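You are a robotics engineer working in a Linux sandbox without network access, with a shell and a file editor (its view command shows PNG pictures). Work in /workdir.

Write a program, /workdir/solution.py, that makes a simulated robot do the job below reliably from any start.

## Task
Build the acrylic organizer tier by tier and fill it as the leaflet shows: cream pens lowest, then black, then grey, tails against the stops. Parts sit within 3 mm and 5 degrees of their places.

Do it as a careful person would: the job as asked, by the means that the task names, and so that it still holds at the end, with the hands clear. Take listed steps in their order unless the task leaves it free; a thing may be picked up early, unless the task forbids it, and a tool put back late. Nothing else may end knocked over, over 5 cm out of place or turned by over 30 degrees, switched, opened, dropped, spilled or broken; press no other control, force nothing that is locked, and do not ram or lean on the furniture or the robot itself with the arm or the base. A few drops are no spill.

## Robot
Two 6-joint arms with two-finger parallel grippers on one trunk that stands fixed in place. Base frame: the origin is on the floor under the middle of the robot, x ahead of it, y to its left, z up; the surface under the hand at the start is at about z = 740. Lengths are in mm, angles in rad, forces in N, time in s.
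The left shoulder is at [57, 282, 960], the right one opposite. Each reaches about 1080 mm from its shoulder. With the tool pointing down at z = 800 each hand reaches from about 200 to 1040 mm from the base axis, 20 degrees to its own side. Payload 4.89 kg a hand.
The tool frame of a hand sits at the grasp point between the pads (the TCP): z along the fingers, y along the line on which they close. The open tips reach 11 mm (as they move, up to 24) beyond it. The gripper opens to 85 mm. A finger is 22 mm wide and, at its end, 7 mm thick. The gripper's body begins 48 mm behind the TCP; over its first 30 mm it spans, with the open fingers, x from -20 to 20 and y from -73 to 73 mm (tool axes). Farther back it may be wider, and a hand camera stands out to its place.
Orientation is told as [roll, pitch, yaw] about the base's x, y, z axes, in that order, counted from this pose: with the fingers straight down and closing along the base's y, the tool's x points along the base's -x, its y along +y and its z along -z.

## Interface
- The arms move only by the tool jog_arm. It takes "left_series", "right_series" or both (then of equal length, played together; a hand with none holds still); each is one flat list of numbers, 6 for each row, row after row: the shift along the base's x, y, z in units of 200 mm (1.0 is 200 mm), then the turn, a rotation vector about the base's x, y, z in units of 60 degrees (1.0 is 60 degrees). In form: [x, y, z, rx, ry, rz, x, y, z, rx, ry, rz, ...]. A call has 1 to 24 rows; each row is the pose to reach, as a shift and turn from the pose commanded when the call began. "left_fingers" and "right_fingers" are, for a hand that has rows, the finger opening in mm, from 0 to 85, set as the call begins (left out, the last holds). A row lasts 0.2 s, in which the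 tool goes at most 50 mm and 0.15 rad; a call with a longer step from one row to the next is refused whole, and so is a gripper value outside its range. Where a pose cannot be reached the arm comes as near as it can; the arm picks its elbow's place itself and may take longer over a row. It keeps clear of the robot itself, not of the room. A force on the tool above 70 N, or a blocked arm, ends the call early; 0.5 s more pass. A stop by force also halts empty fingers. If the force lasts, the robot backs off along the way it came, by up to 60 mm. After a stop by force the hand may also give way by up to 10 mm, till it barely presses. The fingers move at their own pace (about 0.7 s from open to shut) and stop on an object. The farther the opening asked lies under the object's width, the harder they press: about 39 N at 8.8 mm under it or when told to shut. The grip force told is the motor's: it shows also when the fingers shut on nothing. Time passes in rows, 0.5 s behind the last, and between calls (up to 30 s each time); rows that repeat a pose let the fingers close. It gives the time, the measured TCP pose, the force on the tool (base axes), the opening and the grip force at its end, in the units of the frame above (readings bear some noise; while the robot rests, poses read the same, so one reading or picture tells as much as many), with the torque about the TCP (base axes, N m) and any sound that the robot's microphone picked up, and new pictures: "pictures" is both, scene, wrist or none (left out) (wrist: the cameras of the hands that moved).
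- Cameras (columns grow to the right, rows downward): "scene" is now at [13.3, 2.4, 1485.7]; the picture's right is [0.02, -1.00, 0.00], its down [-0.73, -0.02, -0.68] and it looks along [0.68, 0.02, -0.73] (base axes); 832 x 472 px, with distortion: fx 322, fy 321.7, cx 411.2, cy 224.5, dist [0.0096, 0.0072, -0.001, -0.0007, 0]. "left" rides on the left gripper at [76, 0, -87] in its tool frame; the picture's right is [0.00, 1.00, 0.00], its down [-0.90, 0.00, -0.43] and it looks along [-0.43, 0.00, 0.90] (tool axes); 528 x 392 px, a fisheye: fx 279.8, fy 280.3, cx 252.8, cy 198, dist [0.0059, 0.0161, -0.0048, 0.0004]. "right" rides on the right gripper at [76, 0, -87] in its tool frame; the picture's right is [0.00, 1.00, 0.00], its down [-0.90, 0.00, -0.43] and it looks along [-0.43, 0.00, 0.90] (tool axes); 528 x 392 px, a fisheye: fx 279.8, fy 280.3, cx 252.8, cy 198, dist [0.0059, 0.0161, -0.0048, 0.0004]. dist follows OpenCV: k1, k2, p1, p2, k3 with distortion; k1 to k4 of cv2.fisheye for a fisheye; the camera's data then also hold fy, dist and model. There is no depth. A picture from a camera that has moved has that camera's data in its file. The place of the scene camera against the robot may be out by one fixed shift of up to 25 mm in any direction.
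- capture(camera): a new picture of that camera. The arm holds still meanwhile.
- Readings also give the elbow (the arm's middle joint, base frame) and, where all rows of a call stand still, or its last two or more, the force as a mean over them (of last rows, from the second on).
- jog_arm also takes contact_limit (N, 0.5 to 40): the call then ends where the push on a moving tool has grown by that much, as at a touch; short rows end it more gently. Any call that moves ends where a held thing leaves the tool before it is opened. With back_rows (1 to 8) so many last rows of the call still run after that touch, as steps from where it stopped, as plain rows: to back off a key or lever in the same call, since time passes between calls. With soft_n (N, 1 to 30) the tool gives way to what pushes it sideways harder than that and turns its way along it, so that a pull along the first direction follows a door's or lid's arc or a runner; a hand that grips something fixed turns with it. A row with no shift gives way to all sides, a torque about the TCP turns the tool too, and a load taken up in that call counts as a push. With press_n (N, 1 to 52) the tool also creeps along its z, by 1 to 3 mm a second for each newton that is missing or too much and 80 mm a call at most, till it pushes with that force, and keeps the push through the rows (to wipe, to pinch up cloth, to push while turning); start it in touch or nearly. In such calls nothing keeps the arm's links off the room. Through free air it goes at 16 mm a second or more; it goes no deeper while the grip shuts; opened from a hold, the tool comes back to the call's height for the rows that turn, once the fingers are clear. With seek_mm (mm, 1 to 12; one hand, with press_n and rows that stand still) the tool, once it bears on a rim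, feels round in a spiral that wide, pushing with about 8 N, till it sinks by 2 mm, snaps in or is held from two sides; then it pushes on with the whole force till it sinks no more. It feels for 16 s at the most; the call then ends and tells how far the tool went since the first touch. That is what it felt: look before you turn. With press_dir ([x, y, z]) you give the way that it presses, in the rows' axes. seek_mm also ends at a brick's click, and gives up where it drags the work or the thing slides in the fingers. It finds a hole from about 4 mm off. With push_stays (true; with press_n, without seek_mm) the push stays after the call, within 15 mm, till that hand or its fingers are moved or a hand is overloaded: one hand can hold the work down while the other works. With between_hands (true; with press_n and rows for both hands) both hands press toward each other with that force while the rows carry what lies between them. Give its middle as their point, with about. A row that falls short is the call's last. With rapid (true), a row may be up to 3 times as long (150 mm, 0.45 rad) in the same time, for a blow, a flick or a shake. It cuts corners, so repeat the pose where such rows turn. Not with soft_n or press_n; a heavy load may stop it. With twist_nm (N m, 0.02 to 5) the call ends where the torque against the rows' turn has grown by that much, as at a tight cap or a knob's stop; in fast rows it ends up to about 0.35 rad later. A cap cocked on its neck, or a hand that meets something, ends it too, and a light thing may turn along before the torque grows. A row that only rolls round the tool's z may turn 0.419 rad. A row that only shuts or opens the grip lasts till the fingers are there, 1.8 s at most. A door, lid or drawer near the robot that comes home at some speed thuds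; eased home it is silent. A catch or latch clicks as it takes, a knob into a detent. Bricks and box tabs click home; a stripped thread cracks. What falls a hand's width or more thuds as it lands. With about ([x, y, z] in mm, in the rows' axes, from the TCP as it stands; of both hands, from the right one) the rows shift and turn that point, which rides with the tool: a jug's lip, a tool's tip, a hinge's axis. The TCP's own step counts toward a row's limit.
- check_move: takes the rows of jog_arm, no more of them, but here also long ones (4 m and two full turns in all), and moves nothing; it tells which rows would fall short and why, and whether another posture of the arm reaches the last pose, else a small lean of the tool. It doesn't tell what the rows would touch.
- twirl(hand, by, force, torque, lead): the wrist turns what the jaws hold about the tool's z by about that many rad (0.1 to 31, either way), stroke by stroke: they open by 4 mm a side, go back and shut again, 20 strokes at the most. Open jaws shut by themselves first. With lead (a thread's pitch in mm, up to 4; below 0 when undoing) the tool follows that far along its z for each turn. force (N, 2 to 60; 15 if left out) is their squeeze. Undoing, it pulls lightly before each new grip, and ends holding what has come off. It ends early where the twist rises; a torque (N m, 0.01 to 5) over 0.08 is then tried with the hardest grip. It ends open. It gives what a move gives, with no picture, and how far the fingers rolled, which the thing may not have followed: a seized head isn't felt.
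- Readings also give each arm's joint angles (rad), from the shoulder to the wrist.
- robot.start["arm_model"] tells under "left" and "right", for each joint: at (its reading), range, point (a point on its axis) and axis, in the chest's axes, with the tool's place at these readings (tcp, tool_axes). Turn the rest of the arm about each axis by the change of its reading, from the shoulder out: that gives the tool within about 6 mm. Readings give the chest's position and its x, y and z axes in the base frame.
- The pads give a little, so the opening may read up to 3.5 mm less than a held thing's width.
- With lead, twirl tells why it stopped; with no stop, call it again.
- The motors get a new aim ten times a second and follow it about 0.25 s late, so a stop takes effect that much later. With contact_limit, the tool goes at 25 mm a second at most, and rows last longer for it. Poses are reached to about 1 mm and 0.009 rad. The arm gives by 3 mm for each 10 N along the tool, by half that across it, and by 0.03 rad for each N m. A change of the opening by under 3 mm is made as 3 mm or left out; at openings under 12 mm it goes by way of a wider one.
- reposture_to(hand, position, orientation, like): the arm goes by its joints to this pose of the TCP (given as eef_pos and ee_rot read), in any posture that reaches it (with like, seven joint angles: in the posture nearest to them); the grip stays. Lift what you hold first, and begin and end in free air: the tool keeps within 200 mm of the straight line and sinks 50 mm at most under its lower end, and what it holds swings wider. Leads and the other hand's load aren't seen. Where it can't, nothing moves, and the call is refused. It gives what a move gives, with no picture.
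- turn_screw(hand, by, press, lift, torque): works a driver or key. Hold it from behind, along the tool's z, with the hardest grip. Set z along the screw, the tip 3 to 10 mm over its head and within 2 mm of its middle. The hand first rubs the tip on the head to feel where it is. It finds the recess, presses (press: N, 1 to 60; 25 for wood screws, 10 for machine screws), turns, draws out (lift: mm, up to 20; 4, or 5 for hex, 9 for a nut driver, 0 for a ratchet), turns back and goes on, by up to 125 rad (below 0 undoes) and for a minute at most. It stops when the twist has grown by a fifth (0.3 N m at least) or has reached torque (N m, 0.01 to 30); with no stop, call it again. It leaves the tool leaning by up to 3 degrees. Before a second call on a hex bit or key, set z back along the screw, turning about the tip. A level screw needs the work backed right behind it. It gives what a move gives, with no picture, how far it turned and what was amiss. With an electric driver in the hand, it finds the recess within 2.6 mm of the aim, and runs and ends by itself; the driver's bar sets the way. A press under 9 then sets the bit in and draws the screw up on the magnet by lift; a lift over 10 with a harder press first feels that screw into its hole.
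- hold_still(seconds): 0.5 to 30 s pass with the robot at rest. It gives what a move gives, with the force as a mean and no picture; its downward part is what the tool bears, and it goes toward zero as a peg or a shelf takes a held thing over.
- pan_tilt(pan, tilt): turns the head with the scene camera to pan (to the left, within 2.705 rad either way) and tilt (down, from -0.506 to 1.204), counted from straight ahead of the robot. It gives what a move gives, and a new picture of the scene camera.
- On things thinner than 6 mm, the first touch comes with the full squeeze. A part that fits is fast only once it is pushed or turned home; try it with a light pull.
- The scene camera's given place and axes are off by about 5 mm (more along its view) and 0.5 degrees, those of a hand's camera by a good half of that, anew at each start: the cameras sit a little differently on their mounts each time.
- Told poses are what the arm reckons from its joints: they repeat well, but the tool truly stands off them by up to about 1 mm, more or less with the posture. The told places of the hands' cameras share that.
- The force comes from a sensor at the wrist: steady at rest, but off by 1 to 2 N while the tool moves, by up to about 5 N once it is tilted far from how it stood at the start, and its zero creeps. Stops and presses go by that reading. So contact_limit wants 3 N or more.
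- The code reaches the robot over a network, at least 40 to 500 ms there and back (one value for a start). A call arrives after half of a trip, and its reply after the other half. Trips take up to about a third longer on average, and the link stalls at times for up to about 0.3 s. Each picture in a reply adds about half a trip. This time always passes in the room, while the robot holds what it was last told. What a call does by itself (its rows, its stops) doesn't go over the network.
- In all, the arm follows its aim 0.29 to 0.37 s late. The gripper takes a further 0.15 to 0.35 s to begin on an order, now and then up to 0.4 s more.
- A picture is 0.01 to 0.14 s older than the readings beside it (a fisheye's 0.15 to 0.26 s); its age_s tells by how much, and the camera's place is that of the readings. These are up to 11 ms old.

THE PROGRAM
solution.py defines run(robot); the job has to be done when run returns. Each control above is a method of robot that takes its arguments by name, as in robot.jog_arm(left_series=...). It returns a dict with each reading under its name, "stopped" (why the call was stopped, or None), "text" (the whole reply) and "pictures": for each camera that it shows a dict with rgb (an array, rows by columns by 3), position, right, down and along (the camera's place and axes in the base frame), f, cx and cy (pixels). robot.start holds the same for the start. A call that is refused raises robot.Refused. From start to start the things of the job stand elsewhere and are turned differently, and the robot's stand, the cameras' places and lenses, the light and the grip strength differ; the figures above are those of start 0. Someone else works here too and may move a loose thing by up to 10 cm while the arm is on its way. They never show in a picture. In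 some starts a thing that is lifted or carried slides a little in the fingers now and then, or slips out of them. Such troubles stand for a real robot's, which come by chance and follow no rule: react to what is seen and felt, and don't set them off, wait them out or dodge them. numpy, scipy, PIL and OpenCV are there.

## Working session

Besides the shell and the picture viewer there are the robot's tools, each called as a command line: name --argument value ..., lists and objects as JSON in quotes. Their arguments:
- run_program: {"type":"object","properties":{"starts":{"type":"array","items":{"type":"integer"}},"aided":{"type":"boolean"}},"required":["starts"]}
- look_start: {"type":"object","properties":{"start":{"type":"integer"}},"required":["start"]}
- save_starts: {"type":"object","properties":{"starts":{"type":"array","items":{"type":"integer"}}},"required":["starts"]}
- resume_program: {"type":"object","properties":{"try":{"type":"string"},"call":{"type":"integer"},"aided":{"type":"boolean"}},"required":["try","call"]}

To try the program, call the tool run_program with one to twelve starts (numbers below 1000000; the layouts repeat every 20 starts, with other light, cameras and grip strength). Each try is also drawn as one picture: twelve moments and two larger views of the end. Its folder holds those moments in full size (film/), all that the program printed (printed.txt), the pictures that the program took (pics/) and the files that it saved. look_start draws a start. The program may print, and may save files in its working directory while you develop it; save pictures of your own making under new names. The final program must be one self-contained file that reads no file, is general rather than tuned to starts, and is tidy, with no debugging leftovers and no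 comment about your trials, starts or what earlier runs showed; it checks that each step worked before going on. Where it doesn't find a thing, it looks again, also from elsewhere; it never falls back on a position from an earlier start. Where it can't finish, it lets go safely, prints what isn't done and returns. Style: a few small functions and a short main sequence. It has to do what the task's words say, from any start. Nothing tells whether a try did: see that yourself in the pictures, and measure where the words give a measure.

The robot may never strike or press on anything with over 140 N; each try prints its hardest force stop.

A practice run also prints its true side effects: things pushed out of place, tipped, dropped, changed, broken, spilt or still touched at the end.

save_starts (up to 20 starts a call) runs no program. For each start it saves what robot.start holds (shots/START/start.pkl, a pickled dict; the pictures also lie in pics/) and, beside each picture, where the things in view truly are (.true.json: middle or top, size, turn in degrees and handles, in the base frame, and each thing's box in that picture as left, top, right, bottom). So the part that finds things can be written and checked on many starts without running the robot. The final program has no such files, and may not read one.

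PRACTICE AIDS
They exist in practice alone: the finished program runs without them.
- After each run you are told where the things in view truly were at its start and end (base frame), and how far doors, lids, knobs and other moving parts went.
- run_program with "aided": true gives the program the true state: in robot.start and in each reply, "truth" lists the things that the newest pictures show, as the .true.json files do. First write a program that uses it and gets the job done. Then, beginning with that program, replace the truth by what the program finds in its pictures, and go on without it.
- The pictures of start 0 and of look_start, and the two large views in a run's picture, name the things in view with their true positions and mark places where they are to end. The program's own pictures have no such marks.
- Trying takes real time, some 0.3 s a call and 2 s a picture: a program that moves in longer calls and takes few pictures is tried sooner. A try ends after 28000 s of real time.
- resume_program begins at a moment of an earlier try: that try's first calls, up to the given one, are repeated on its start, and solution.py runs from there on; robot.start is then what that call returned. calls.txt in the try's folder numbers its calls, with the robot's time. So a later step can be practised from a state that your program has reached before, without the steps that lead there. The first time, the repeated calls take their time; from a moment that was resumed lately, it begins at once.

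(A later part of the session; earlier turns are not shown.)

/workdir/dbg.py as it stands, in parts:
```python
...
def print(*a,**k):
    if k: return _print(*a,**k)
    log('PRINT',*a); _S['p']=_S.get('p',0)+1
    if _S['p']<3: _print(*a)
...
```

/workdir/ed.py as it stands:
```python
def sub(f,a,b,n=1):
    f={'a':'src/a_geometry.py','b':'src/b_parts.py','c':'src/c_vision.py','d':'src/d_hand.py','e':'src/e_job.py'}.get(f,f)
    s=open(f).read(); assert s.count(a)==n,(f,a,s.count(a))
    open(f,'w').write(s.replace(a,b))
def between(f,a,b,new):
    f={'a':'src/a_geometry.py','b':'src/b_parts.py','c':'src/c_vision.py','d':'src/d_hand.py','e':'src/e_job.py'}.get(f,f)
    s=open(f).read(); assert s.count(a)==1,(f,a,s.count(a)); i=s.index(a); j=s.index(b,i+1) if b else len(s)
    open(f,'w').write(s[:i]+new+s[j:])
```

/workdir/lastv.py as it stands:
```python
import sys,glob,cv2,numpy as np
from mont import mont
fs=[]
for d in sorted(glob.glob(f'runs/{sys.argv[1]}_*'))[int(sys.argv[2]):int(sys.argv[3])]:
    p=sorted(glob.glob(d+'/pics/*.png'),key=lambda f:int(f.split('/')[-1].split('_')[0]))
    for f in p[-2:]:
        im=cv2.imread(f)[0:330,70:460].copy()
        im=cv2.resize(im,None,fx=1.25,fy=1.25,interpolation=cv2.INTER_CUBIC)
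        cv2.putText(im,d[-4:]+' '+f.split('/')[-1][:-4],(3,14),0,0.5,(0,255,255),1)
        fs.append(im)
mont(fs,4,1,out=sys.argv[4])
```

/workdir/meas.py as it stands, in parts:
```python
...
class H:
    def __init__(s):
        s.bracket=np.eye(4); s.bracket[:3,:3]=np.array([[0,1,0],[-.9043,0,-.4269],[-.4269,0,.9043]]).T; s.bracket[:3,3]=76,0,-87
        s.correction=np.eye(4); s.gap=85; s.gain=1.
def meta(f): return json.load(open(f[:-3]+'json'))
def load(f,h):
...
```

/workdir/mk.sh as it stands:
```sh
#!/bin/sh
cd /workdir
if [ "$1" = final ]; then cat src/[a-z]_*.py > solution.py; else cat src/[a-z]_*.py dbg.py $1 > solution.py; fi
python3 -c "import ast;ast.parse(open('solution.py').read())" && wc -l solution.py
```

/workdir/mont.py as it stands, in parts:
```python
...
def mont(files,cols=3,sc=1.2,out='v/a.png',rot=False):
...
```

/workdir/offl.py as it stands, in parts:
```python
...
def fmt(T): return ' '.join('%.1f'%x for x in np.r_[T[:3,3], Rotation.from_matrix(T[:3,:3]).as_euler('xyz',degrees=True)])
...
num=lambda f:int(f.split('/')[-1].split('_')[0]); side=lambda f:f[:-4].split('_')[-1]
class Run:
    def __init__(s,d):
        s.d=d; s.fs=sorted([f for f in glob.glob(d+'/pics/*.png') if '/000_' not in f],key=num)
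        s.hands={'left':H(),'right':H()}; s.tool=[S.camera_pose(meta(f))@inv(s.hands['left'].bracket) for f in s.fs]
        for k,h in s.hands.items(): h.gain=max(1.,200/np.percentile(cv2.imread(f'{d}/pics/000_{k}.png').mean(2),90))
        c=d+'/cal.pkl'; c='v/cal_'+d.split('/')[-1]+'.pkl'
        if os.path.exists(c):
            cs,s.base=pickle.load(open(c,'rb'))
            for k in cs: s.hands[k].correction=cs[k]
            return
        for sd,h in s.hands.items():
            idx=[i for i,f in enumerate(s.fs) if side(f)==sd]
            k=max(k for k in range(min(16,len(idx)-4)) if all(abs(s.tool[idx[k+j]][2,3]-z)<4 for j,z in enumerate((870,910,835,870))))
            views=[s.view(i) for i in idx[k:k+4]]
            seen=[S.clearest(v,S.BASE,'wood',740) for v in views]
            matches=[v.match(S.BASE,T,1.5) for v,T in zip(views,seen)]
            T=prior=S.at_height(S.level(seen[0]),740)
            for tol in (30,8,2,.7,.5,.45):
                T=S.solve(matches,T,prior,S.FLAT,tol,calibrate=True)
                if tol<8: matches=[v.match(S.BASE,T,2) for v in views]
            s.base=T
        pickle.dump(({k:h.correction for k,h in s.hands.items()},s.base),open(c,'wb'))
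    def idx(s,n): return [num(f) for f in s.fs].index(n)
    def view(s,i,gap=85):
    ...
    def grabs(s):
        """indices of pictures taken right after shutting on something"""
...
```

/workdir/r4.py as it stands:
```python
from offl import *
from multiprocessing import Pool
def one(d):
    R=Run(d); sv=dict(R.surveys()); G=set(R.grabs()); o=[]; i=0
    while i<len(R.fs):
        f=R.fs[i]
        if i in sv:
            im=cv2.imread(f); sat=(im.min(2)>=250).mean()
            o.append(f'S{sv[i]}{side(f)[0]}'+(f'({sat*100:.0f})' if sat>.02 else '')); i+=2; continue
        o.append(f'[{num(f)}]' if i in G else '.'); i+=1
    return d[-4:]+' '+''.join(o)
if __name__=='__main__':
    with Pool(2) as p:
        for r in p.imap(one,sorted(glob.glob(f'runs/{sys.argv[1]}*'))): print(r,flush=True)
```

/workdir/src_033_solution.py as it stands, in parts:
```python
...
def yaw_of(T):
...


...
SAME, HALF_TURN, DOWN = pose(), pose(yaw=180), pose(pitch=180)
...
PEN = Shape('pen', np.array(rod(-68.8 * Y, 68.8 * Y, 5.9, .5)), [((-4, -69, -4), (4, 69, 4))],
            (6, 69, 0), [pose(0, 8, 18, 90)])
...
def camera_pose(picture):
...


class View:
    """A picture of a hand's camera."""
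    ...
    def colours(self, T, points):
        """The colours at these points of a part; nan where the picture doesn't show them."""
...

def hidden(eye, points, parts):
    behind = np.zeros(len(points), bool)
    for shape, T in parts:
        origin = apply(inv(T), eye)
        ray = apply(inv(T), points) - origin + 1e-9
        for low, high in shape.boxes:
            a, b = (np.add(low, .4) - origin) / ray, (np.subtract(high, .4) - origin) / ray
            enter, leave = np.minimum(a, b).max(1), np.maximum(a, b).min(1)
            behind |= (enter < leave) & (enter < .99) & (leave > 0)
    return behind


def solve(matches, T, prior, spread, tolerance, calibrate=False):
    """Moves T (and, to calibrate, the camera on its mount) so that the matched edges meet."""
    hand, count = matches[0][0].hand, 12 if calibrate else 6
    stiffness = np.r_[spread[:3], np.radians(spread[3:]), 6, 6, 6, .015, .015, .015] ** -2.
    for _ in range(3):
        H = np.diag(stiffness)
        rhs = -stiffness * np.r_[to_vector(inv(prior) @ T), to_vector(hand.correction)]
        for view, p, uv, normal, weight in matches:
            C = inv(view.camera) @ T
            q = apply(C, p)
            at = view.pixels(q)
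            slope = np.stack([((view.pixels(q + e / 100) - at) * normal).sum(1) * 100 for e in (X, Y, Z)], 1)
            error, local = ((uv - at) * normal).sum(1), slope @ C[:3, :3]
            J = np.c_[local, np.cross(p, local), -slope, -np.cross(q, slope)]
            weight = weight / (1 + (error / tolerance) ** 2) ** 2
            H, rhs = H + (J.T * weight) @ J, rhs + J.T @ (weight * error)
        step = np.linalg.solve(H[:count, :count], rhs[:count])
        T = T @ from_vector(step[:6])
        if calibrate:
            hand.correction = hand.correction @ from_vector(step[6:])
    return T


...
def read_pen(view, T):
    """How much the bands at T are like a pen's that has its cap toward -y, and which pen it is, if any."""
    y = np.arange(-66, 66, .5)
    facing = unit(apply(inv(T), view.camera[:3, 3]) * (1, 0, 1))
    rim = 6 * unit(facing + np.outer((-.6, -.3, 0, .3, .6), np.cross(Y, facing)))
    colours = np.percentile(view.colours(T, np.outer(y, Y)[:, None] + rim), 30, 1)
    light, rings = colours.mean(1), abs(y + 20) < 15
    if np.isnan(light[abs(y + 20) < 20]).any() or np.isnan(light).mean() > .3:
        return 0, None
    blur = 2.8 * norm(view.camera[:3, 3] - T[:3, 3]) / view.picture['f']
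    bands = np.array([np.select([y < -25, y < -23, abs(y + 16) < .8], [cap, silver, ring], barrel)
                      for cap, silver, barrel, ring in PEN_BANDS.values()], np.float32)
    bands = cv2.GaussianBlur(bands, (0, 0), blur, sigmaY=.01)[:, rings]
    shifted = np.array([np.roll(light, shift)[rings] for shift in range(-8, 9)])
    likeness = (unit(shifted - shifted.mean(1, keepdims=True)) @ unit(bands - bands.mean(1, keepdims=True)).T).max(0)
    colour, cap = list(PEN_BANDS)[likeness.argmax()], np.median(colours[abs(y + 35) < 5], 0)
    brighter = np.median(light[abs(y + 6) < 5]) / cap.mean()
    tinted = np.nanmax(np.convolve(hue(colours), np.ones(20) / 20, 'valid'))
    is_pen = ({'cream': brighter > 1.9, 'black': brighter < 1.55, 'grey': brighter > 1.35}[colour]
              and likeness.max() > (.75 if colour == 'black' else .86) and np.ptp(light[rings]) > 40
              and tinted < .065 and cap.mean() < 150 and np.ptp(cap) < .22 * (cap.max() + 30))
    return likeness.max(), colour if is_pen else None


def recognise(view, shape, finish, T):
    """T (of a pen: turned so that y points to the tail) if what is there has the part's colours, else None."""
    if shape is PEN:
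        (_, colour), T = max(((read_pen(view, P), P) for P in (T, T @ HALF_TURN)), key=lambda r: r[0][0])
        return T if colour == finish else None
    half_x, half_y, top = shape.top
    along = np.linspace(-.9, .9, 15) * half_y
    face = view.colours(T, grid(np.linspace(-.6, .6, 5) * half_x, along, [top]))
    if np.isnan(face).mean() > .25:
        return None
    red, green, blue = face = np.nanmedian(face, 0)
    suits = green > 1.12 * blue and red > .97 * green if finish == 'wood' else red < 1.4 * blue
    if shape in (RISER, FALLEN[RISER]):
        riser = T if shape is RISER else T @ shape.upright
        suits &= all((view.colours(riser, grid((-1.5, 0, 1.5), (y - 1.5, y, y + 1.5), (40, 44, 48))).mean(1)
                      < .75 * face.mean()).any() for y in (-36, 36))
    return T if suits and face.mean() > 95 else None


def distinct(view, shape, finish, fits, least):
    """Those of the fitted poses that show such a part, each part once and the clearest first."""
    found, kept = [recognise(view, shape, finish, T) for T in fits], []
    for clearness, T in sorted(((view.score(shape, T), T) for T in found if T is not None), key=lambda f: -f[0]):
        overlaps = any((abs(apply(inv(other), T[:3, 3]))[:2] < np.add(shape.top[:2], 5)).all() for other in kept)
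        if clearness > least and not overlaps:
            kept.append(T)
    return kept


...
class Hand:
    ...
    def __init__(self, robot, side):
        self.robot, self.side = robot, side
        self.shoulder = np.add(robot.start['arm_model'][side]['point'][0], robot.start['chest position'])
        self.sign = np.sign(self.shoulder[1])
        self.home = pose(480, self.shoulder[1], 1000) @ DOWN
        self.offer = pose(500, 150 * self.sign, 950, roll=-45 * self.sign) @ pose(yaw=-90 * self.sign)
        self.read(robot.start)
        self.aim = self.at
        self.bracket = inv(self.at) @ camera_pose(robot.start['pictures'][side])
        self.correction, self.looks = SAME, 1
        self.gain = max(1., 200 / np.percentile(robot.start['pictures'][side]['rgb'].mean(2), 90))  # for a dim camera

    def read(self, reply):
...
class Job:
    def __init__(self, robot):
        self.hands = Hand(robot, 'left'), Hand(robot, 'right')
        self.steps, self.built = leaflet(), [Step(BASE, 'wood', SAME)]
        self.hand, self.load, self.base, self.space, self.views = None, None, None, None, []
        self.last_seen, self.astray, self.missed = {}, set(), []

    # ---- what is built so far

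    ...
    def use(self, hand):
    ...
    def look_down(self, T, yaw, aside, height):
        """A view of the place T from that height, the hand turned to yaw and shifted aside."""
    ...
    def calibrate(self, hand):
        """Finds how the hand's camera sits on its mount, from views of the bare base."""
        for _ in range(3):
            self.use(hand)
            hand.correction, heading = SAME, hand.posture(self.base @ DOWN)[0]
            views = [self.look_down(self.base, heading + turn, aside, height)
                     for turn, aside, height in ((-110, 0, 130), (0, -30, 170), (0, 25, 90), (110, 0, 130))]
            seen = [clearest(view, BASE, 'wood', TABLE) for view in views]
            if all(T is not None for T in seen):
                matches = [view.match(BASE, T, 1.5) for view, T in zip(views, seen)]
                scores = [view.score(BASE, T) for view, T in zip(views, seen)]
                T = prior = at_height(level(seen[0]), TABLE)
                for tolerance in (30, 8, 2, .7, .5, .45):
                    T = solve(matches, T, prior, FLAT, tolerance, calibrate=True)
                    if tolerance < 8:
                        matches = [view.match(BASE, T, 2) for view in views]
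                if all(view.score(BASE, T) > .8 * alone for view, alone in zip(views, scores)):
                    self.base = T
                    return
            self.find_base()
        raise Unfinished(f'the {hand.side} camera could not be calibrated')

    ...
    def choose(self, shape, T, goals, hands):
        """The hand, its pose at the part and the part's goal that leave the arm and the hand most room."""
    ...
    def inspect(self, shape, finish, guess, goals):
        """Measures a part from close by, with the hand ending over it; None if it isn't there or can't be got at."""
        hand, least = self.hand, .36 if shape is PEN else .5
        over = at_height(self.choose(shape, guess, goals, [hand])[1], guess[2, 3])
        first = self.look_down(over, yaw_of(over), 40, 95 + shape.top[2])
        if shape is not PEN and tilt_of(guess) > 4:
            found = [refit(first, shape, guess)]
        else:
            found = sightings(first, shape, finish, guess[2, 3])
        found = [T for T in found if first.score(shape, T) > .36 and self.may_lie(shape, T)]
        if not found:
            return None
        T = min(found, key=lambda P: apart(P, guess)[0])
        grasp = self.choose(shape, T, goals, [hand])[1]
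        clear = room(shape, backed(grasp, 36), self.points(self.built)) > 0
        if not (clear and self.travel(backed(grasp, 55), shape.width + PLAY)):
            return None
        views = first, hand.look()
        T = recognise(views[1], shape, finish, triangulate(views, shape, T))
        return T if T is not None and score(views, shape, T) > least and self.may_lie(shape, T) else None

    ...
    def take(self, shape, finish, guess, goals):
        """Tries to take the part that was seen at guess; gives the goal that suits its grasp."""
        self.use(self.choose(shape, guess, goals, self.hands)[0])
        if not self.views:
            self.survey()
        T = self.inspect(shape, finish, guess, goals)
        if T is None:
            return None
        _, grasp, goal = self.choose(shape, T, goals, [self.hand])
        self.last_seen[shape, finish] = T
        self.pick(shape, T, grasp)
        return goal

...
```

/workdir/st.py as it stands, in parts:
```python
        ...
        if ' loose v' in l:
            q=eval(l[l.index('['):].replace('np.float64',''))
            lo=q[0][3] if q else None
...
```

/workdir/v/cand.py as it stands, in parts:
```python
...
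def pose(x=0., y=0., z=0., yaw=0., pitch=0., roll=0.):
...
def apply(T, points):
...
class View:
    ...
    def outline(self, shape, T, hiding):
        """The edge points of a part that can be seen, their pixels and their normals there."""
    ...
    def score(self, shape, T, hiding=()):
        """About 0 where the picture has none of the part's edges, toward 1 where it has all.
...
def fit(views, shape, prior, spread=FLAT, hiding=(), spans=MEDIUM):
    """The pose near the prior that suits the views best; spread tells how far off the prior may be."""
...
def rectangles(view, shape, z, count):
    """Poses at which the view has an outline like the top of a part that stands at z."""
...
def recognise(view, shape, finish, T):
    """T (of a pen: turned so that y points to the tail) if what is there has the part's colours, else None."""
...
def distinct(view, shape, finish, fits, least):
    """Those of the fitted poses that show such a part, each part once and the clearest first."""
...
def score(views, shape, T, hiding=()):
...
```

```bash
cd /workdir && SOL=v/cand.py python3 - <<'EOF'
from offl import *
from mont import mont
R=Run('runs/033_start8011'); ims=[]
for n in (550,558,566,573,579,588,594,610):
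    v=R.view(R.idx(n)); c=[S.fit([v],S.PEN,T,spans=S.NARROW) for T in S.rectangles(v,S.PEN,756,60)]
    c=[T for T in c if norm(T[:2,3]-(480,-161))<14]
    o=[]
    for T in c:
        P=max((T@S.pose(y=y) for y in np.arange(-4,4.1,.5)),key=lambda P:v.score(S.PEN,P))
        Q=max((S.fit([v],S.PEN,T@S.pose(y=y),spans=S.NARROW) for y in (0,-3,3)),key=lambda P:v.score(S.PEN,P))
        o.append((T[:2,3].round(1).tolist(),round(v.score(S.PEN,T),2),S.recognise(v,S.PEN,'grey',T) is not None,P[:2,3].round(1).tolist(),round(v.score(S.PEN,P),2),Q[:2,3].round(1).tolist(),round(v.score(S.PEN,Q),2)))
    print(n,o)
    if n in (550,610):
        im=cv2.resize(cv2.imread(R.fs[R.idx(n)]),None,fx=4,fy=4,interpolation=cv2.INTER_CUBIC)
        p,uv,_,_=v.outline(S.PEN,c[0],())
        for u in uv: cv2.circle(im,tuple(np.rint(u*4+1.5).astype(int)),1,(0,255,0),-1)
        lo=(uv.min(0)*4-120).astype(int).clip(0); hi=(uv.max(0)*4+120).astype(int)
        ims.append(im[lo[1]:hi[1],lo[0]:hi[0]])
mont(ims,2,1)
EOF
```

```text
550 [([468.2, -161.4], 0.23, True, [471.2, -161.4], 0.63, [471.6, -161.4], 0.62)]
558 [([468.4, -161.5], 0.0, True, [471.4, -161.5], 0.62, [471.7, -161.5], 0.62)]
566 [([468.9, -161.3], 0.17, True, [471.9, -161.3], 0.63, [471.8, -161.3], 0.63)]
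573 [([468.3, -161.2], 0.21, True, [471.3, -161.3], 0.59, [471.8, -161.3], 0.57)]
579 [([468.1, -161.3], 0.0, True, [471.1, -161.4], 0.64, [471.6, -161.4], 0.63)]
588 [([468.6, -161.3], 0.16, True, [471.6, -161.4], 0.6, [471.9, -161.4], 0.58)]
594 [([467.9, -161.1], 0.0, True, [471.4, -161.2], 0.59, [471.5, -161.2], 0.59), ([489.3, -161.5], 0.12, False, [489.8, -161.5], 0.13, [489.4, -161.5], 0.14)]
610 [([470.6, -161.4], 0.56, True, [471.1, -161.5], 0.58, [471.4, -161.4], 0.58)]
```

View /workdir/v/a.png

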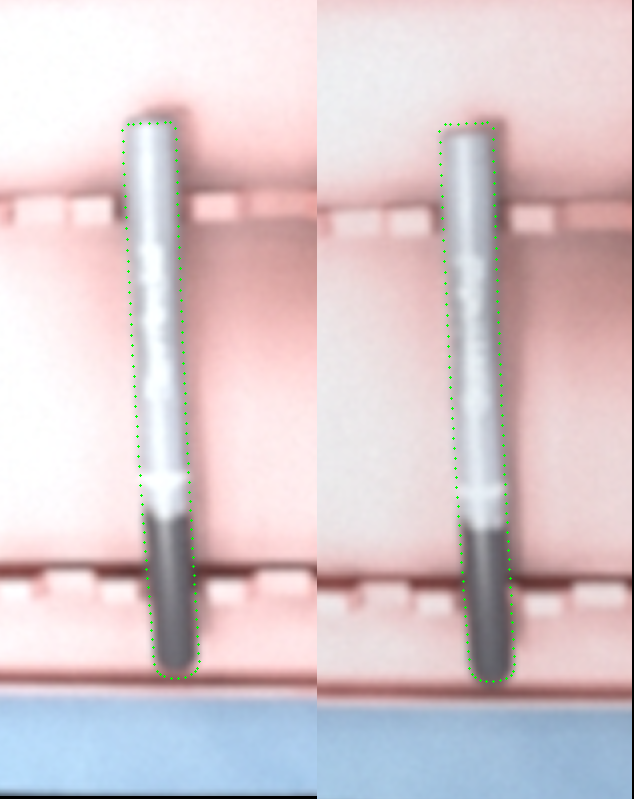

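```bash
cd /workdir && cat > /tmp/e1.py <<'EOF'
from ed import *
sub('c',"""def hidden(eye, points, parts):""","""def white_balance(view):
    \"\"\"Factors for red, green and blue that take out the camera's cast, as it shows on the grey gripper.\"\"\"
    gripper = view.image[4:-4, 4:-4][view.free[4:-4, 4:-4] == 0]
    grey = gripper[gripper.mean(1) <= np.percentile(gripper.mean(1), 40)].mean(0) + 1
    return (grey.mean() / grey) ** .7


def hidden(eye, points, parts):""")
sub('c',"""    colours = np.percentile(view.colours(T, np.outer(y, Y)[:, None] + rim), 30, 1)
""","""    colours = np.percentile(view.colours(T, np.outer(y, Y)[:, None] + rim), 30, 1) * view.hand.balance
""")
sub('c',"""    red, green, blue = face = np.nanmedian(face, 0)
""","""    (red, green, blue), light = np.nanpercentile(face, 25, 0), np.nanmedian(face.mean(1))  # glare pales the rest
""")
sub('c',"< .75 * face.mean()).any()","< .75 * light).any()")
sub('c',"suits and face.mean() > 95","suits and light > 95")
sub('c',"""    found, kept = [recognise(view, shape, finish, T) for T in fits], []
    for clearness, T in sorted(((view.score(shape, T), T) for T in found if T is not None), key=lambda f: -f[0]):
""","""    found, kept = [recognise(view, shape, finish, T) for T in fits], []
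    shifts = np.arange(-4, 4.1, .5) if shape is PEN else [0]  # a pen's end may have been fitted to the tray's rim
    found = [T @ pose(y=y) for T in found if T is not None for y in shifts]
    for clearness, T in sorted(((view.score(shape, T), T) for T in found), key=lambda f: -f[0]):
""")
sub('d',"""        self.bracket = inv(self.at) @ camera_pose(robot.start['pictures'][side])
        self.correction, self.looks = SAME, 1
        self.gain = max(1., 200 / np.percentile(robot.start['pictures'][side]['rgb'].mean(2), 90))  # for a dim camera
""","""        picture = robot.start['pictures'][side]
        self.bracket, self.correction, self.looks = inv(self.at) @ camera_pose(picture), SAME, 1
        self.gain = max(1., 200 / np.percentile(picture['rgb'].mean(2), 90))  # for a dim camera
        self.balance = white_balance(View(picture, self))
""")
sub('e',"""        self.last_seen, self.astray, self.missed = {}, set(), []
""","""        self.last_seen, self.astray, self.missed = {}, set(), []
        self.aside = 40  # the side of the first close look at a part; it changes when a part isn't made out
""")
sub('e',"self.look_down(over, yaw_of(over), 40, 95","self.look_down(over, yaw_of(over), self.aside, 95")
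sub('e',"""        if T is None:
            return None
        _, grasp, goal = self.choose(shape, T, goals, [self.hand])
""","""        if T is None:
            self.aside *= -1
            return None
        _, grasp, goal = self.choose(shape, T, goals, [self.hand])
""")
sub('e',"""        for _ in range(3):
            self.use(hand)
            hand.correction, heading""","""        for shift in (0, -25, 25):
            self.use(hand)
            hand.correction, heading""")
sub('e',"heading + turn, aside, height)","heading + turn, aside + shift, height)")
EOF
PYTHONPATH=. python3 /tmp/e1.py && ./mk.sh final && cp solution.py v/cand2.py && cp src_033_solution.py solution.py && awk 'length>120' v/cand2.py; head -20 o2.py
for d in runs/0{12,13,14,18,23,25,27,30,31,32}_*; do [ -f $d/log.txt ] && { c=$(grep -c -E 'leaves|left the|thud|slip|PICK FAILED|SEAT FAILED|set_down' $d/log.txt); grep -q "drop" $d/solution.py && dr=forced || dr=; [ $c -gt 0 ] && echo "$d $dr $(grep -E 'leaves|left the|thud|slip|PICK FAILED|SEAT FAILED' $d/log.txt | cut -c12-70 | tr -s ' ' | head -3 | tr '\n' ';')"; }; done
```

```text
1126 solution.py
from off import *
def truth(s):
    t=json.load(open(f'shots/{s}/pics/000_scene.true.json')); return t if isinstance(t,list) else t.get('things',t)
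LAY={(0,0):('black',0),(0,1):('cream',0),(0,2):('grey',0),(0,3):('cream',0),(0,4):('black',1),(0,5):('grey',0),(1,0):('cream',1),(1,1):('grey',0),(1,2):('black',0),(1,3):('grey',1),(1,4):('black',0),(1,5):('cream',0)}
def things(s):
    tr=truth(s)
    def get(n): return [pose(*t['centre'][:2],t['foot_top_z'][0],t['yaw']) for t in tr if t['name']==n]
    c=get('calligraphy pen')[0]@pose(z=6,yaw=180)
    out=[(PEN,c@pose((col-2)*28,row*156,0,180*f),k) for (row,col),(k,f) in LAY.items()]
    out+=[(BASE,get('organizer base')[0],'')]+[(RISER,T,'') for T in get('acrylic riser')]+[(REST,T,'') for T in get('acrylic pen rest')]+[(RAIL,T@pose(180),'') for T in get('acrylic pen rest')]
    return out
if __name__=='__main__':
  data=[]
  for s in range(20):
    v=mkview(f'shots/{s}/pics/000_right.png'); c=[fit([v],PEN,T,spans=(3,2,1.5)) for T in rectangles(v,PEN,756,50)]
    for sh,P,k in things(s):
        if sh is not PEN: continue
        if not v.shows(v.project(P,grid([0],[-69,0,69],[0]))).all(): continue
        m=[T for T in c if norm(T[:2,3]-P[:2,3])<14 and abs(wrap(2*(yaw_of(T)-yaw_of(P))))<10 and np.ptp(np.nanmedian(v.colours(T,grid([0],np.arange(-60,60,3),[0])),0)[:2])<25]
        if not m: print('miss',s,k,fmt(P)); continue
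runs/012_start1007  
runs/012_start1008  
runs/012_start1009  
runs/013_start2006  
runs/013_start2015   STOP !!!stopped in row 2 (left hand): the held thing lef; !!!SEAT FAILED -0.4 -1.1 29.6 0.2 0.1 0.2 12.3 stops 7;
runs/013_start2016   STOP !!!stopped in row 5 (left hand): the held thing lef; !!!SEAT FAILED 0.3 -0.4 28.1 -0.0 -0.2 -0.1 0.0 stops 1;
runs/013_start2017   !!!SEAT FAILED -0.8 0.6 28.4 0.1 -0.2 0.3 74.8 stops 0;
runs/013_start2019  
runs/013_start2100  
runs/013_start2218   STOP !!!stopped in row 5 (left hand): the held thing lef; !!!SEAT FAILED 0.0 0.5 27.9 0.1 -0.2 -0.1 0.0 stops 1;
runs/013_start2303   !!!SEAT FAILED 0.6 -0.6 23.1 -0.2 -0.4 0.4 12.1 stops 20;
runs/013_start2408   !!!SEAT FAILED -0.4 -4.0 27.3 0.1 0.1 0.3 11.9 stops 0;
runs/013_start2509  
runs/014_start3000  
runs/014_start3004   !!!SEAT FAILED 0.5 -0.7 28.0 0.2 -0.2 0.0 74.9 stops 0; !!!SEAT FAILED -0.1 -0.6 27.9 0.1 0.2 0.1 74.9 stops 0; !!!SEAT FAILED 0.0 -0.2 27.7 0.1 -0.0 0.0 74.9 stops 0;
runs/014_start3005   STOP !!!stopped in row 5 (left hand): the held thing lef; !!!SEAT FAILED -155.3 337.1 -53.9 0.4 0.1 -82.1 64.4 stop;
runs/014_start3006  
runs/014_start3007  
runs/014_start3008  
runs/014_start3009  
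runs/014_start3010   STOP !!!stopped in row 12 (left hand): the held thing le; !!!SEAT FAILED 35.9 57.5 35.3 0.3 0.0 -20.5 24.4 stops 1;
runs/018_start4013   !!!PICK FAILED l 26.9 None;
runs/018_start4017  
runs/018_start4018  
runs/018_start4019  
runs/018_start4020  
runs/018_start4023   STOP !!!stopped in row 11 (left hand): the held thing le; NOTE heard thud; !!!SEAT FAILED -206.1 -13.6 83.8 0.1 -0.3 84.5 0.0 stops ;
runs/027_start7010  
runs/030_start7039  
runs/030_start7044  
runs/031_start4017  
runs/031_start5007  
runs/032_start7047  
runs/032_start7057  
runs/032_start7059  
```

```bash
cd /workdir && for b in 012 013 014 015 016 017 018 019 020 027 030; do d=$(ls -d runs/${b}_* | head -1); echo "$d: $(tail -1 $d/solution.py | cut -c1-100)"; done; echo; cat drop.py; echo; grep -n -B6 -A22 'held thing' runs/018_start4023/log.txt | cut -c1-170; SOL=v/cand.py python3 r4.py 023 | sed 's/[^[]//g' | awk '{printf "%d ", length}'; SOL=v/cand.py python3 r4.py 025 | sed 's/[^[]//g' | awk '{printf "%d ", length}';  SOL=v/cand.py python3 r4.py 033 | sed 's/[^[]//g' | awk '{printf "%d ", length}'
```

```text
runs/012_start1001:     log('END real %d'%(_tm.time()-_S['t0']))
runs/013_start2006:     log('END real %d'%(_tm.time()-_S['t0']))
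runs/014_start3000:     log('END real %d'%(_tm.time()-_S['t0']))
runs/015_start2015:     log('END real %d'%(_tm.time()-_S['t0']))
runs/016_start3001: def PLAN(r): return [int(r.choice([0,1,3,4]))]
runs/017_start3001: def PLAN(r): return [int(r.choice([0,1,3,4]))]
runs/018_start4012:     log('END real %d'%(_tm.time()-_S['t0']))
runs/019_start3002: def PLAN(r): return [int(r.choice([0,1,3,4])),int(r.choice([6,7]))]
runs/020_start3012: def PLAN(r): return [int(r.choice([2,5]))]
runs/027_start6021:     log('END real %d'%(_tm.time()-_S['t0']))
runs/030_start4012:     log('END real %d'%(_tm.time()-_S['t0']))


# ======================= forced drops (test only) =======================
_leaflet=leaflet
def leaflet(): return [s for s in _leaflet() if s.shape is not PEN]
_travel=Job.travel; _D={}
def _trav(j,goal,fingers=None):
    if j.load and j.built and 'rng' not in _D:
        _D['rng']=r=np.random.default_rng(int(abs(j.space[0][1])*1000)+SEED); _D['plan']={k:r.uniform(0,.95) for k in PLAN(r)}; log('DROPPLAN',_D['plan'])
    k=len(j.built)-1
    if j.load and j.load.shape in (RISER,REST,RAIL) and k in _D['plan'] and j.left_to_do()[0].shape is j.load.shape:
        f=_D['plan'].pop(k); h=j.hand
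        z=j.ceiling()+15+h.aim[2,3]-j.load.shape.edges_at(h.aim@j.load.held)[:,2].min()
        h.move(at_height(h.aim,z),wait=0); p=h.path(h.reachable(at_height(goal,z)),10); h.move(p[int(f*len(p))],wait=0)
        h.move(h.aim,fingers=16,wait=3); h.move(raised(h.aim,30),wait=0); h.move(h.aim,fingers=0); log('  !!!FORCED DROP',j.load.shape.name,round(f,2),fmt(h.at),h.gap)
        return False
    return _travel(j,goal,fingers)
Job.travel=_trav
SEED=0
def PLAN(r): return [int(r.choice([2,5]))]

149- 363   848   survey l v [109, 110] 557.1 67.1 740.2 0.0 0.0 -76.3 [0.59, 0.59]
150- 363   848   sits 11 riser 0.1 -0.7 -0.2 -0.1 0.2 -0.0 [0.69, 0.73]
151- 363   848 STEP 12 acrylic riser real 1530
152- 366   856   loose v 111 l [(455, 375, 743, 0.76)]
153- 371   870   tri v [112, 113] 455.2 375.9 743.8 -0.1 -0.4 84.6 [0.75, 0.85]
154- 376   878   pick l 11.9 -0.3 0.0 29.6 179.9 0.4 90.0
155: 378   883    STOP !!!stopped in row 11 (left hand): the held thing left the tool; the commanded pose is now the measured one [511.7, 196.4, 913.6] 0.0 [0.2, -0.3, 0.
156- 378   883    NOTE heard thud
157- 378   883   !!!SEAT FAILED -206.1 -13.6 83.8 0.1 -0.3 84.5 0.0 stops 1
158- 380   885       TRUTH acrylic riser [487.0, 202.0, 746.0] 27.0 90
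159- 382   887   survey l v [115, 116] 557.3 66.8 740.2 0.0 0.0 -76.4 [0.55, 0.55]
160- 382   887   sits 11 riser -0.4 -0.6 -0.3 0.4 0.2 0.0 [0.85, 0.76]
161- 382   887 STEP 12 acrylic riser real 1570
162- 384   892   stray v 117 l [('fallen riser', 492, 204, 740, 8, 0.79)]
163- 384   892   loose v 117 l []
164- 389   928   tri v [118, 119] 491.0 204.5 741.3 -0.6 0.1 -151.9 [0.75, 0.78]
165- 391   932    STOP touch [467.6, 251.7, 772.6] 45.9 [0.1, -0.5, 1.0]
166- 393   936   !!!PICK FAILED l 53.1 None
167- 393   936 STEP 12 acrylic riser real 1808
168- 396   941   stray v 120 l [('fallen riser', 494, 204, 739, 14, 0.76)]
169- 396   941   loose v 120 l []
170- 402   984   tri v [121, 122] 492.8 204.0 740.1 3.6 12.3 -151.9 [0.73, 0.59]
171- 404   989    STOP touch [463.2, 249.8, 767.6] 45.9 [-0.6, -1.9, 0.8]
172- 407   995   !!!PICK FAILED l 44.9 None
173- 407   995 STEP 12 acrylic riser real 1934
174- 410  1000       TRUTH acrylic riser [506.0, 209.0, 746.0] 25.0 90
175- 410  1000   stray v 123 l [('fallen riser', 513, 211, 747, 35, 0.73)]
176- 410  1000   loose v 123 l []
177- 415  1037   tri v [124, 125] 513.0 207.1 744.2 15.0 -3.9 -153.7 [0.55, 0.34]
--
216- 506  1414   !!!PICK FAILED l 52.8 None
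217- 506  1414 STEP 12 acrylic riser real 2418
218- 509  1420   stray v 155 l [('fallen riser', 501, 205, 751, 20, 0.78)]
219- 509  1420   loose v 155 l []
220- 514  1456   tri v [156, 157] 503.3 203.3 742.4 -5.0 -1.6 -147.5 [0.6, 0.67]
221- 519  1464   pick l 38.0 -51.8 0.0 26.6 180.0 0.0 -90.0
222: 521  1469    STOP !!!stopped in row 9 (left hand): the held thing left the tool; the commanded pose is now the measured one [462.3, 192.9, 951.7] 0.0 [3.8, 4.0, -0.8
223- 521  1469   !!!HAND OVER FAILED [('462.3 192.9 951.7 -150.1 -1.3 159.4', 0.0), ('479.7 -419.8 1000.0 180.0 -0.1 179.8', 85.1)] -51.8 0.0 26.6 180.0 0.0 -90.0
224- 522  1471    NOTE heard thud, thud
225- 523  1471       TRUTH acrylic riser [-62.0, 579.0, 6.0] 13.0 90
226- 525  1473   survey l v [159, 160] 557.3 67.0 740.2 0.0 0.0 -76.3 [0.56, 0.58]
227- 525  1473   sits 11 riser -0.0 -0.6 0.7 0.1 0.6 -0.0 [0.74, 0.81]
228- 525  1473 STEP 12 acrylic riser real 2482
229- 527  1477   stray v 161 l []
230- 527  1477   loose v 161 l []
231- 529  1509   stray v 162 l []
232- 529  1509   loose v 162 l []
233- 531  1542   stray v 163 l []
234- 531  1542   loose v 163 l []
235- 533  1575   stray v 164 l []
236- 533  1575   loose v 164 l []
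237- 535  1607   stray v 165 l []
238- 535  1607   loose v 165 l []
239- 537  1641   stray v 166 l [('fallen riser', 553, 61, 817, 38, 0.67), ('riser', 522, 166, 800, 0, 0.46)]
240- 537  1641   loose v 166 l []
241- 542  1679   survey r v [167, 168] 559.1 67.5 740.2 0.0 0.0 -76.5 [0.51, 0.59]
242- 545  1686   !!!REJECT 553.4 60.5 816.5 -26.8 27.4 -109.4
243- 551  1699   survey l v [170, 171] 557.5 67.3 740.2 0.0 0.0 -76.2 [0.53, 0.56]
244- 554  1706   !!!REJECT 522.2 166.2 800.2 -0.0 0.0 101.9
20 20 22 21 21 21 20 20 20 20 20 20 20 21 21 21 22 8 18 20 20 20 21 21 22 20 20 20 20 20 21 21 21 21 20 20 
```

```bash
cd /workdir && cat > w8.py <<'EOF'
from offl import *
from multiprocessing import Pool
def one(d):
    R=Run(d); o=[]
    for i in R.grabs():
        T=R.tool[i]; s=side(R.fs[i])[0]; z=T[2,3]
        o.append(s if (s=='r' and abs(z-775)<4) or (s=='l' and abs(z-773.5)<3) else f'[{s}{z:.0f}]')
    return d[5:]+' '+''.join(o)+' '+str(len(open(d+'/calls.txt').readlines()))
if __name__=='__main__':
    with Pool(2) as p:
        for r in p.imap(one,sorted(sum([glob.glob(f'runs/{a}*') for a in sys.argv[1:]],[]))): print(r,flush=True)
EOF
SOL=v/cand.py python3 w8.py 023 025 033; ls -d runs/02[1247]* runs/015* runs/030* | tr '\n' ' '; for d in runs/0{12,13,14,15,18,21,22,24,27,30,31,32}_*; do [ -f $d/log.txt ] && grep -E -B3 'held thing' $d/log.txt | grep -E 'pick|held thing' | cut -c1-150 | sed "s|^|${d#runs/} |; s/the held thing left the tool; the commanded pose is now the measured one//"; done
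```

```text
023_start5004 rrrrlllrrrrlllrrrrll 565
023_start5005 rrrrlllrrrrlllrrrrll 578
023_start5006 lrrrrlllrrrrlllrrrrrl[l770] 622
023_start5007 lrrrrlllrrrrlllrrrrl[l769] 594
023_start5008 lrrrrlllrrrrlllrrrrl[l769] 593
023_start5009 lrrrrlllrrrrlllrrrrl[l768] 588
023_start5010 rrrrlllrrrrlllrrrrll 552
023_start5011 rrrllllrrlrlllrrrlll 570
023_start5012 rrrrlllrrrrlllrrrrll 560
023_start5013 rrrrlllrrrrlllrrrrll 599
023_start5014 rrrrlllrrrrlllrrrrll 611
023_start5015 rrrrlllrrrrlllrrrrll 570
025_start6016 rrrrlllrrrrlllrrrrll 553
025_start6017 lrrrrlllrrrrlllrrrrl[l768] 585
025_start6018 lrrrrlllrrrrlllrrrrll 692
025_start6019 lrrrrlllrrrrlllrrrrl[l769] 688
025_start6020 llrrrrlllrrrrlllrrrr[l769][l768] 741
025_start6021 rrrrllll 414
025_start6022 rrrrlllrrrrlllrrrr 596
025_start6023 rrrrlllrrrrlllrrrrll 588
025_start6024 rrrrlllrrrrlllrrrrll 553
025_start6025 rrrrlllrrrrlllrrrrll 553
025_start6026 lrrrrlllrrrrlllrrrrl[l765] 593
025_start6027 lrrrrlllrrrrlllrrrr[l770][l766] 607
033_start8000 llrrrrlllrrrrlllr[r771]rr[l768][l768] 637
033_start8001 rrrrlllrrrrlllrrrrll 576
033_start8002 rrrrlllrrrrlllrrrrll 597
033_start8003 rrrrlllrrrrlllrrrrll 569
033_start8004 rrrrlllrrrrlllrrrrll 564
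033_start8005 rrrrlllrrrrlllrr[r770]rll 622
033_start8006 lrrrrl[l769]lrrrrlllrrrrl[l769] 590
033_start8007 lrrrrlllrrrrlllrrrrl[l769] 587
033_start8008 lrrrrlllrrrrlllrrrrl[l770] 584
033_start8009 lrrrrlllrrrrlllrrrrl[l769] 587
033_start8010 rrrrlllrrrrlllrr[r770]rll 553
033_start8011 rrrrlllrrrrlllrrrrll 639
runs/015_start2015 runs/015_start2303 runs/015_start3004 runs/015_start3005 runs/015_start3010 runs/015_start526 runs/021_start3012 runs/022_start3012 runs/024_start5008 runs/024_start5010 runs/027_start6021 runs/027_start6022 runs/027_start7001 runs/027_start7010 runs/030_start4012 runs/030_start6021 runs/030_start7021 runs/030_start7039 runs/030_start7043 runs/030_start7044 013_start2015  433   760    STOP !!!stopped in row 2 (left hand):  [625.0, -43.9, 886.3] 64.
013_start2016  175   344    STOP !!!stopped in row 5 (left hand):  [560.5, 272.8, 818.3] 0.0
013_start2218  232   464    STOP !!!stopped in row 5 (left hand):  [690.5, 516.7, 804.4] 58.
014_start3005  390   720    STOP !!!stopped in row 5 (left hand):  [528.8, 467.7, 803.9] 64.
014_start3010  214   428   pick l 74.9 0.1 8.6 19.5 -179.7 -0.7 180.0
014_start3010  216   432    STOP !!!stopped in row 12 (left hand):  [504.1, 117.5, 850.8] 24
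015_start3010  355   639   pick l 11.9 0.3 0.0 34.6 -179.4 -0.2 90.0
015_start3010  356   641    STOP !!!stopped in row 3 (left hand):  [598.0, 265.0, 895.1] 0.0
018_start4023  376   878   pick l 11.9 -0.3 0.0 29.6 179.9 0.4 90.0
018_start4023  378   883    STOP !!!stopped in row 11 (left hand):  [511.7, 196.4, 913.6] 0.
018_start4023  519  1464   pick l 38.0 -51.8 0.0 26.6 180.0 0.0 -90.0
018_start4023  521  1469    STOP !!!stopped in row 9 (left hand):  [462.3, 192.9, 951.7] 0.0
```

```bash
cd /workdir && PYTHONPATH=. python3 - <<'EOF'
from ed import *
sub('offl.py',"s.gap=85; s.gain=1.","s.gap=85; s.gain=1.; s.balance=1.")
sub('offl.py',"        c=d+'/cal.pkl';","""        if hasattr(S,'white_balance'):
            for k,h in s.hands.items():
                f=f'{d}/pics/000_{k}.png'; p=meta(f); p['rgb']=cv2.imread(f)[...,::-1].copy(); h.balance=S.white_balance(S.View(p,h))
        c=d+'/cal.pkl';""")
sub('meas.py',"s.gap=85; s.gain=1.","s.gap=85; s.gain=1.; s.balance=1.")
EOF
grep -n "gain" off.py lastv.py | head
cat > w9.py <<'EOF'
"""pens sighted in the overviews and close looks of a run: hits and false ones"""
from offl import *
from multiprocessing import Pool
import warnings; warnings.simplefilter('ignore')
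def one(d):
    R=Run(d); G=[i for i in R.grabs() if side(R.fs[i])=='right' and R.tool[i][1,3]<R.base[1,3]-60]
    pens=[(i,R.tool[i][:2,3]) for i in G]
    if len(pens)!=12: return d[-4:],None
    col=['cream']*4+['black']*4+['grey']*4; res=[]
    ks=[k for k in range(G[0]-3,G[-1]) if side(R.fs[k])=='right' and (R.tool[k][2,3]>990 or (k+2 in G))]
    for k in ks[:26]:
        v=R.view(k); fits=[S.fit([v],S.PEN,T,spans=S.NARROW) for T in S.rectangles(v,S.PEN,756,60)]
        for c in ('cream','black','grey'):
            F=[T for T in S.distinct(v,S.PEN,c,fits,.28) if T[1,3]<R.base[1,3]-130]
            true=[p for (i,p),cc in zip(pens,col) if i>k and cc==c]
            for T in F:
                g=S.apply(T,np.array([0,8.,0]))[:2]; e=min([norm(g-p) for p in true],default=999)
                res.append((num(R.fs[k]),c,round(e,1),round(v.score(S.PEN,T),2),T[:2,3].round().tolist(),R.tool[k][2,3]>990))
    return d[-4:],res
if __name__=='__main__':
    A={}
    with Pool(2) as p:
        for n,r in p.imap(one,sorted(sum([glob.glob(f'runs/{a}*') for a in sys.argv[2:]],[]))):
            if r is None: continue
            A[n]=r; e=np.array([x[2] for x in r]); print(n,'hits',(e<6).sum(),'err>2',((e>2)&(e<6)).sum(),'false',[x[:5] for x in r if x[2]>=6][:4],(e>=6).sum(),flush=True)
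    pickle.dump(A,open(sys.argv[1],'wb'))
EOF
(time SOL=v/cand.py python3 w9.py v/old9.pkl 033 | sed 's/np.float64//g' | cut -c1-260) 2>&1
```

```text
off.py:8:    def __init__(s,gap=85,corr=SAME): s.gain,s.gap,s.correction,s.bracket=1.,gap,corr,pose(76,0,-87,90,0,-25.5)
Still running in the background as job /tmp/bash_jobs.1000/cbd34dd23092 (pid 13205).
```

```bash
cat /tmp/bash_jobs.1000/cbd34dd23092/stdout; cd /workdir; sed -i 's/s.gain,s.gap,s.correction,s.bracket=1.,/s.balance=1.; s.gain,s.gap,s.correction,s.bracket=1.,/' off.py
```

```text
off.py:8:    def __init__(s,gap=85,corr=SAME): s.gain,s.gap,s.correction,s.bracket=1.,gap,corr,pose(76,0,-87,90,0,-25.5)
8000 hits 105 err>2 48 false [(181, 'grey', (75.8), 0.51, [821.0, -292.0]), (184, 'grey', (70.8), 0.29, [814.0, -293.0]), (188, 'grey', (73.3), 0.5, [820.0, -290.0])] 3
8001 hits 108 err>2 2 false [(129, 'grey', (6.1), 0.45, [614.0, -83.0]), (329, 'grey', (6.4), 0.39, [611.0, -139.0])] 2
8002 hits 121 err>2 45 false [(365, 'grey', (7.0), 0.36, [670.0, -169.0])] 1
8003 hits 109 err>2 15 false [(70, 'grey', (7.3), 0.29, [605.0, -125.0]), (529, 'grey', (480.0), 0.38, [878.0, -17.0])] 2
8004 hits 117 err>2 37 false [] 0
8005 hits 110 err>2 21 false [(129, 'cream', (7.2), 0.36, [672.0, -233.0]), (326, 'grey', (6.6), 0.43, [673.0, -175.0]), (354, 'grey', (229.2), 0.49, [885.0, -49.0])] 3
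8006 hits 107 err>2 12 false [] 0
8007 hits 112 err>2 27 false [(128, 'grey', (7.5), 0.37, [675.0, -316.0]), (156, 'grey', (6.1), 0.31, [664.0, -260.0]), (472, 'grey', (6.9), 0.36, [674.0, -315.0])] 3
8008 hits 113 err>2 16 false [(493, 'grey', (6.4), 0.4, [675.0, -315.0])] 1
8009 hits 103 err>2 29 false [(129, 'grey', (6.4), 0.31, [567.0, -123.0]), (496, 'grey', (318.1), 0.29, [815.0, -3.0]), (499, 'grey', (312.9), 0.35, [819.0, -19.0])] 3
8010 hits 108 err>2 11 false [(66, 'cream', (7.4), 0.49, [627.0, -194.0]), (464, 'grey', (6.9), 0.32, [628.0, -221.0])] 2
8011 hits 106 err>2 34 false [] 0

real	10m32.372s
user	19m27.150s
sys	0m4.821s
```

```bash
cd /workdir; (time SOL=v/cand2.py python3 w9.py v/new9.pkl 033 | sed 's/np.float64//g' | cut -c1-260) 2>&1
```

```text
Still running in the background as job /tmp/bash_jobs.1000/26b42745fab5 (pid 13382).
```

```bash
cat /tmp/bash_jobs.1000/26b42745fab5/stdout; cd /workdir; python3 - <<'EOF'
import pickle,numpy as np
for f in ('old9','new9'):
    A=pickle.load(open(f'v/{f}.pkl','rb')); R=[x for r in A.values() for x in r]
    for far in (True,False):
        e=np.array([x[2] for x in R if x[5]==far]); s=np.array([x[3] for x in R if x[5]==far])
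        print(f,'overview' if far else 'close',len(e),'<1',(e<1).sum(),'<2',(e<2).sum(),'<4',(e<4).sum(),'<9',(e<9).sum(),'false',(e>=9).sum(),'score',np.percentile(s[e<9],[1,10,50]))
EOF
```

```text
8000 hits 167 err>2 88 false [(355, 'grey', (6.2), 0.43, [769.0, -181.0])] 1
8001 hits 109 err>2 7 false [(75, 'cream', (7.9), 0.61, [457.0, -131.0])] 1
8002 hits 125 err>2 66 false [] 0
8003 hits 111 err>2 31 false [(70, 'grey', (9.8), 0.32, [602.0, -125.0]), (529, 'grey', (481.9), 0.4, [880.0, -16.0])] 2
8004 hits 121 err>2 48 false [] 0
8005 hits 112 err>2 21 false [(301, 'cream', 999, 0.39, [671.0, -121.0]), (326, 'grey', (7.1), 0.45, [673.0, -175.0]), (328, 'grey', (230.0), 0.33, [891.0, -63.0]), (354, 'grey', (229.7), 0.5, [886.0, -49.0])] 4
8006 hits 107 err>2 38 false [] 0
8007 hits 114 err>2 18 false [(156, 'grey', (8.1), 0.44, [662.0, -259.0])] 1
8008 hits 115 err>2 27 false [] 0
8009 hits 105 err>2 52 false [(330, 'grey', (278.1), 0.3, [814.0, -8.0]), (496, 'grey', (317.7), 0.31, [815.0, -3.0]), (499, 'grey', (313.3), 0.39, [819.0, -18.0])] 3
8010 hits 111 err>2 10 false [(66, 'cream', (7.9), 0.5, [627.0, -194.0]), (322, 'grey', (9.3), 0.33, [612.0, -222.0]), (466, 'grey', (253.1), 0.34, [847.0, -108.0])] 3
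8011 hits 109 err>2 48 false [(82, 'cream', (6.2), 0.45, [632.0, -110.0])] 1

real	9m48.305s
user	18m34.928s
sys	0m2.959s
old9 overview 723 <1 191 <2 480 <4 689 <9 718 false 5 score [0.3317 0.52   0.63  ]
old9 close 616 <1 205 <2 508 <4 613 <9 614 false 2 score [0.4  0.52 0.69]
new9 overview 789 <1 140 <2 421 <4 755 <9 785 false 4 score [0.4  0.55 0.68]
new9 close 633 <1 192 <2 486 <4 623 <9 627 false 6 score [0.4726 0.58   0.72  ]
```

```bash
cd /workdir && cat > /tmp/e2.py <<'EOF'
from ed import *
sub('c',"""    shifts = np.arange(-4, 4.1, .5) if shape is PEN else [0]  # a pen's end may have been fitted to the tray's rim
    found = [T @ pose(y=y) for T in found if T is not None for y in shifts]
""","""    found = [recentred(view, T) if shape is PEN else T for T in found if T is not None]
""")
sub('c',"""def distinct(view,""","""def recentred(view, T):
    \"\"\"The pen at T, shifted along if that suits the view far better, as when an end was fitted to the tray's rim.\"\"\"
    best = max((T @ pose(y=y) for y in np.arange(-4, 4.1, .5)), key=lambda P: view.score(PEN, P))
    return best if view.score(PEN, best) > 1.4 * view.score(PEN, T) else T


def distinct(view,""")
EOF
PYTHONPATH=. python3 /tmp/e2.py && ./mk.sh final && cp solution.py v/cand2.py && cp src_033_solution.py solution.py && awk 'length>120' v/cand2.py
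SOL=v/cand2.py python3 - <<'EOF'
from w3 import *
from mont import mont
R=Run('runs/033_start8005'); v=R.view(R.idx(301)); print(v.tool[:3,3].round())
ims=[]
for T in [S.fit([v],S.PEN,T,spans=S.NARROW) for T in S.rectangles(v,S.PEN,756,60)]:
    if norm(T[:2,3]-(671,-121))<12:
        print(fmt(T),round(v.score(S.PEN,T),2),max((S.rp(v,Q) for Q in (T,T@S.HALF_TURN)),key=lambda r:r[0])[1])
        im=cv2.resize(cv2.imread(R.fs[R.idx(301)]),None,fx=3,fy=3,interpolation=cv2.INTER_CUBIC)
        p,uv,_,_=v.outline(S.PEN,T,())
        for u in uv: cv2.circle(im,tuple(np.rint(u*3+1).astype(int)),1,(0,255,0),-1)
        lo=(uv.min(0)*3-200).astype(int).clip(0); hi=(uv.max(0)*3+200).astype(int)
        ims.append(im[lo[1]:hi[1],lo[0]:hi[0]])
mont(ims[:2],2,1)
EOF
```

```text
1131 solution.py
[532. -49. 867.]
669.0 -120.7 756.0 0.0 0.0 89.0 0.47 {'colour': 'grey', 'ok': True, 'lk': np.float32(0.99485475), 'br': np.float32(2.3825557), 'ptp': np.float32(154.52753), 'tint': np.float64(0.014872600218463396), 'cap': array([73.80173, 71.58178, 73.39768], dtype=float32), 'capptp': np.float32(0.021386424)}
675.2 -120.8 756.0 -0.0 -0.0 89.0 0.26 {'colour': 'cream', 'ok': True, 'lk': np.float32(0.86403704), 'br': np.float32(2.4113448), 'ptp': np.float32(154.49948), 'tint': np.float64(0.014954152729951235), 'cap': array([74.5271  , 72.42501 , 74.085335], dtype=float32), 'capptp': np.float32(0.020110467)}
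```

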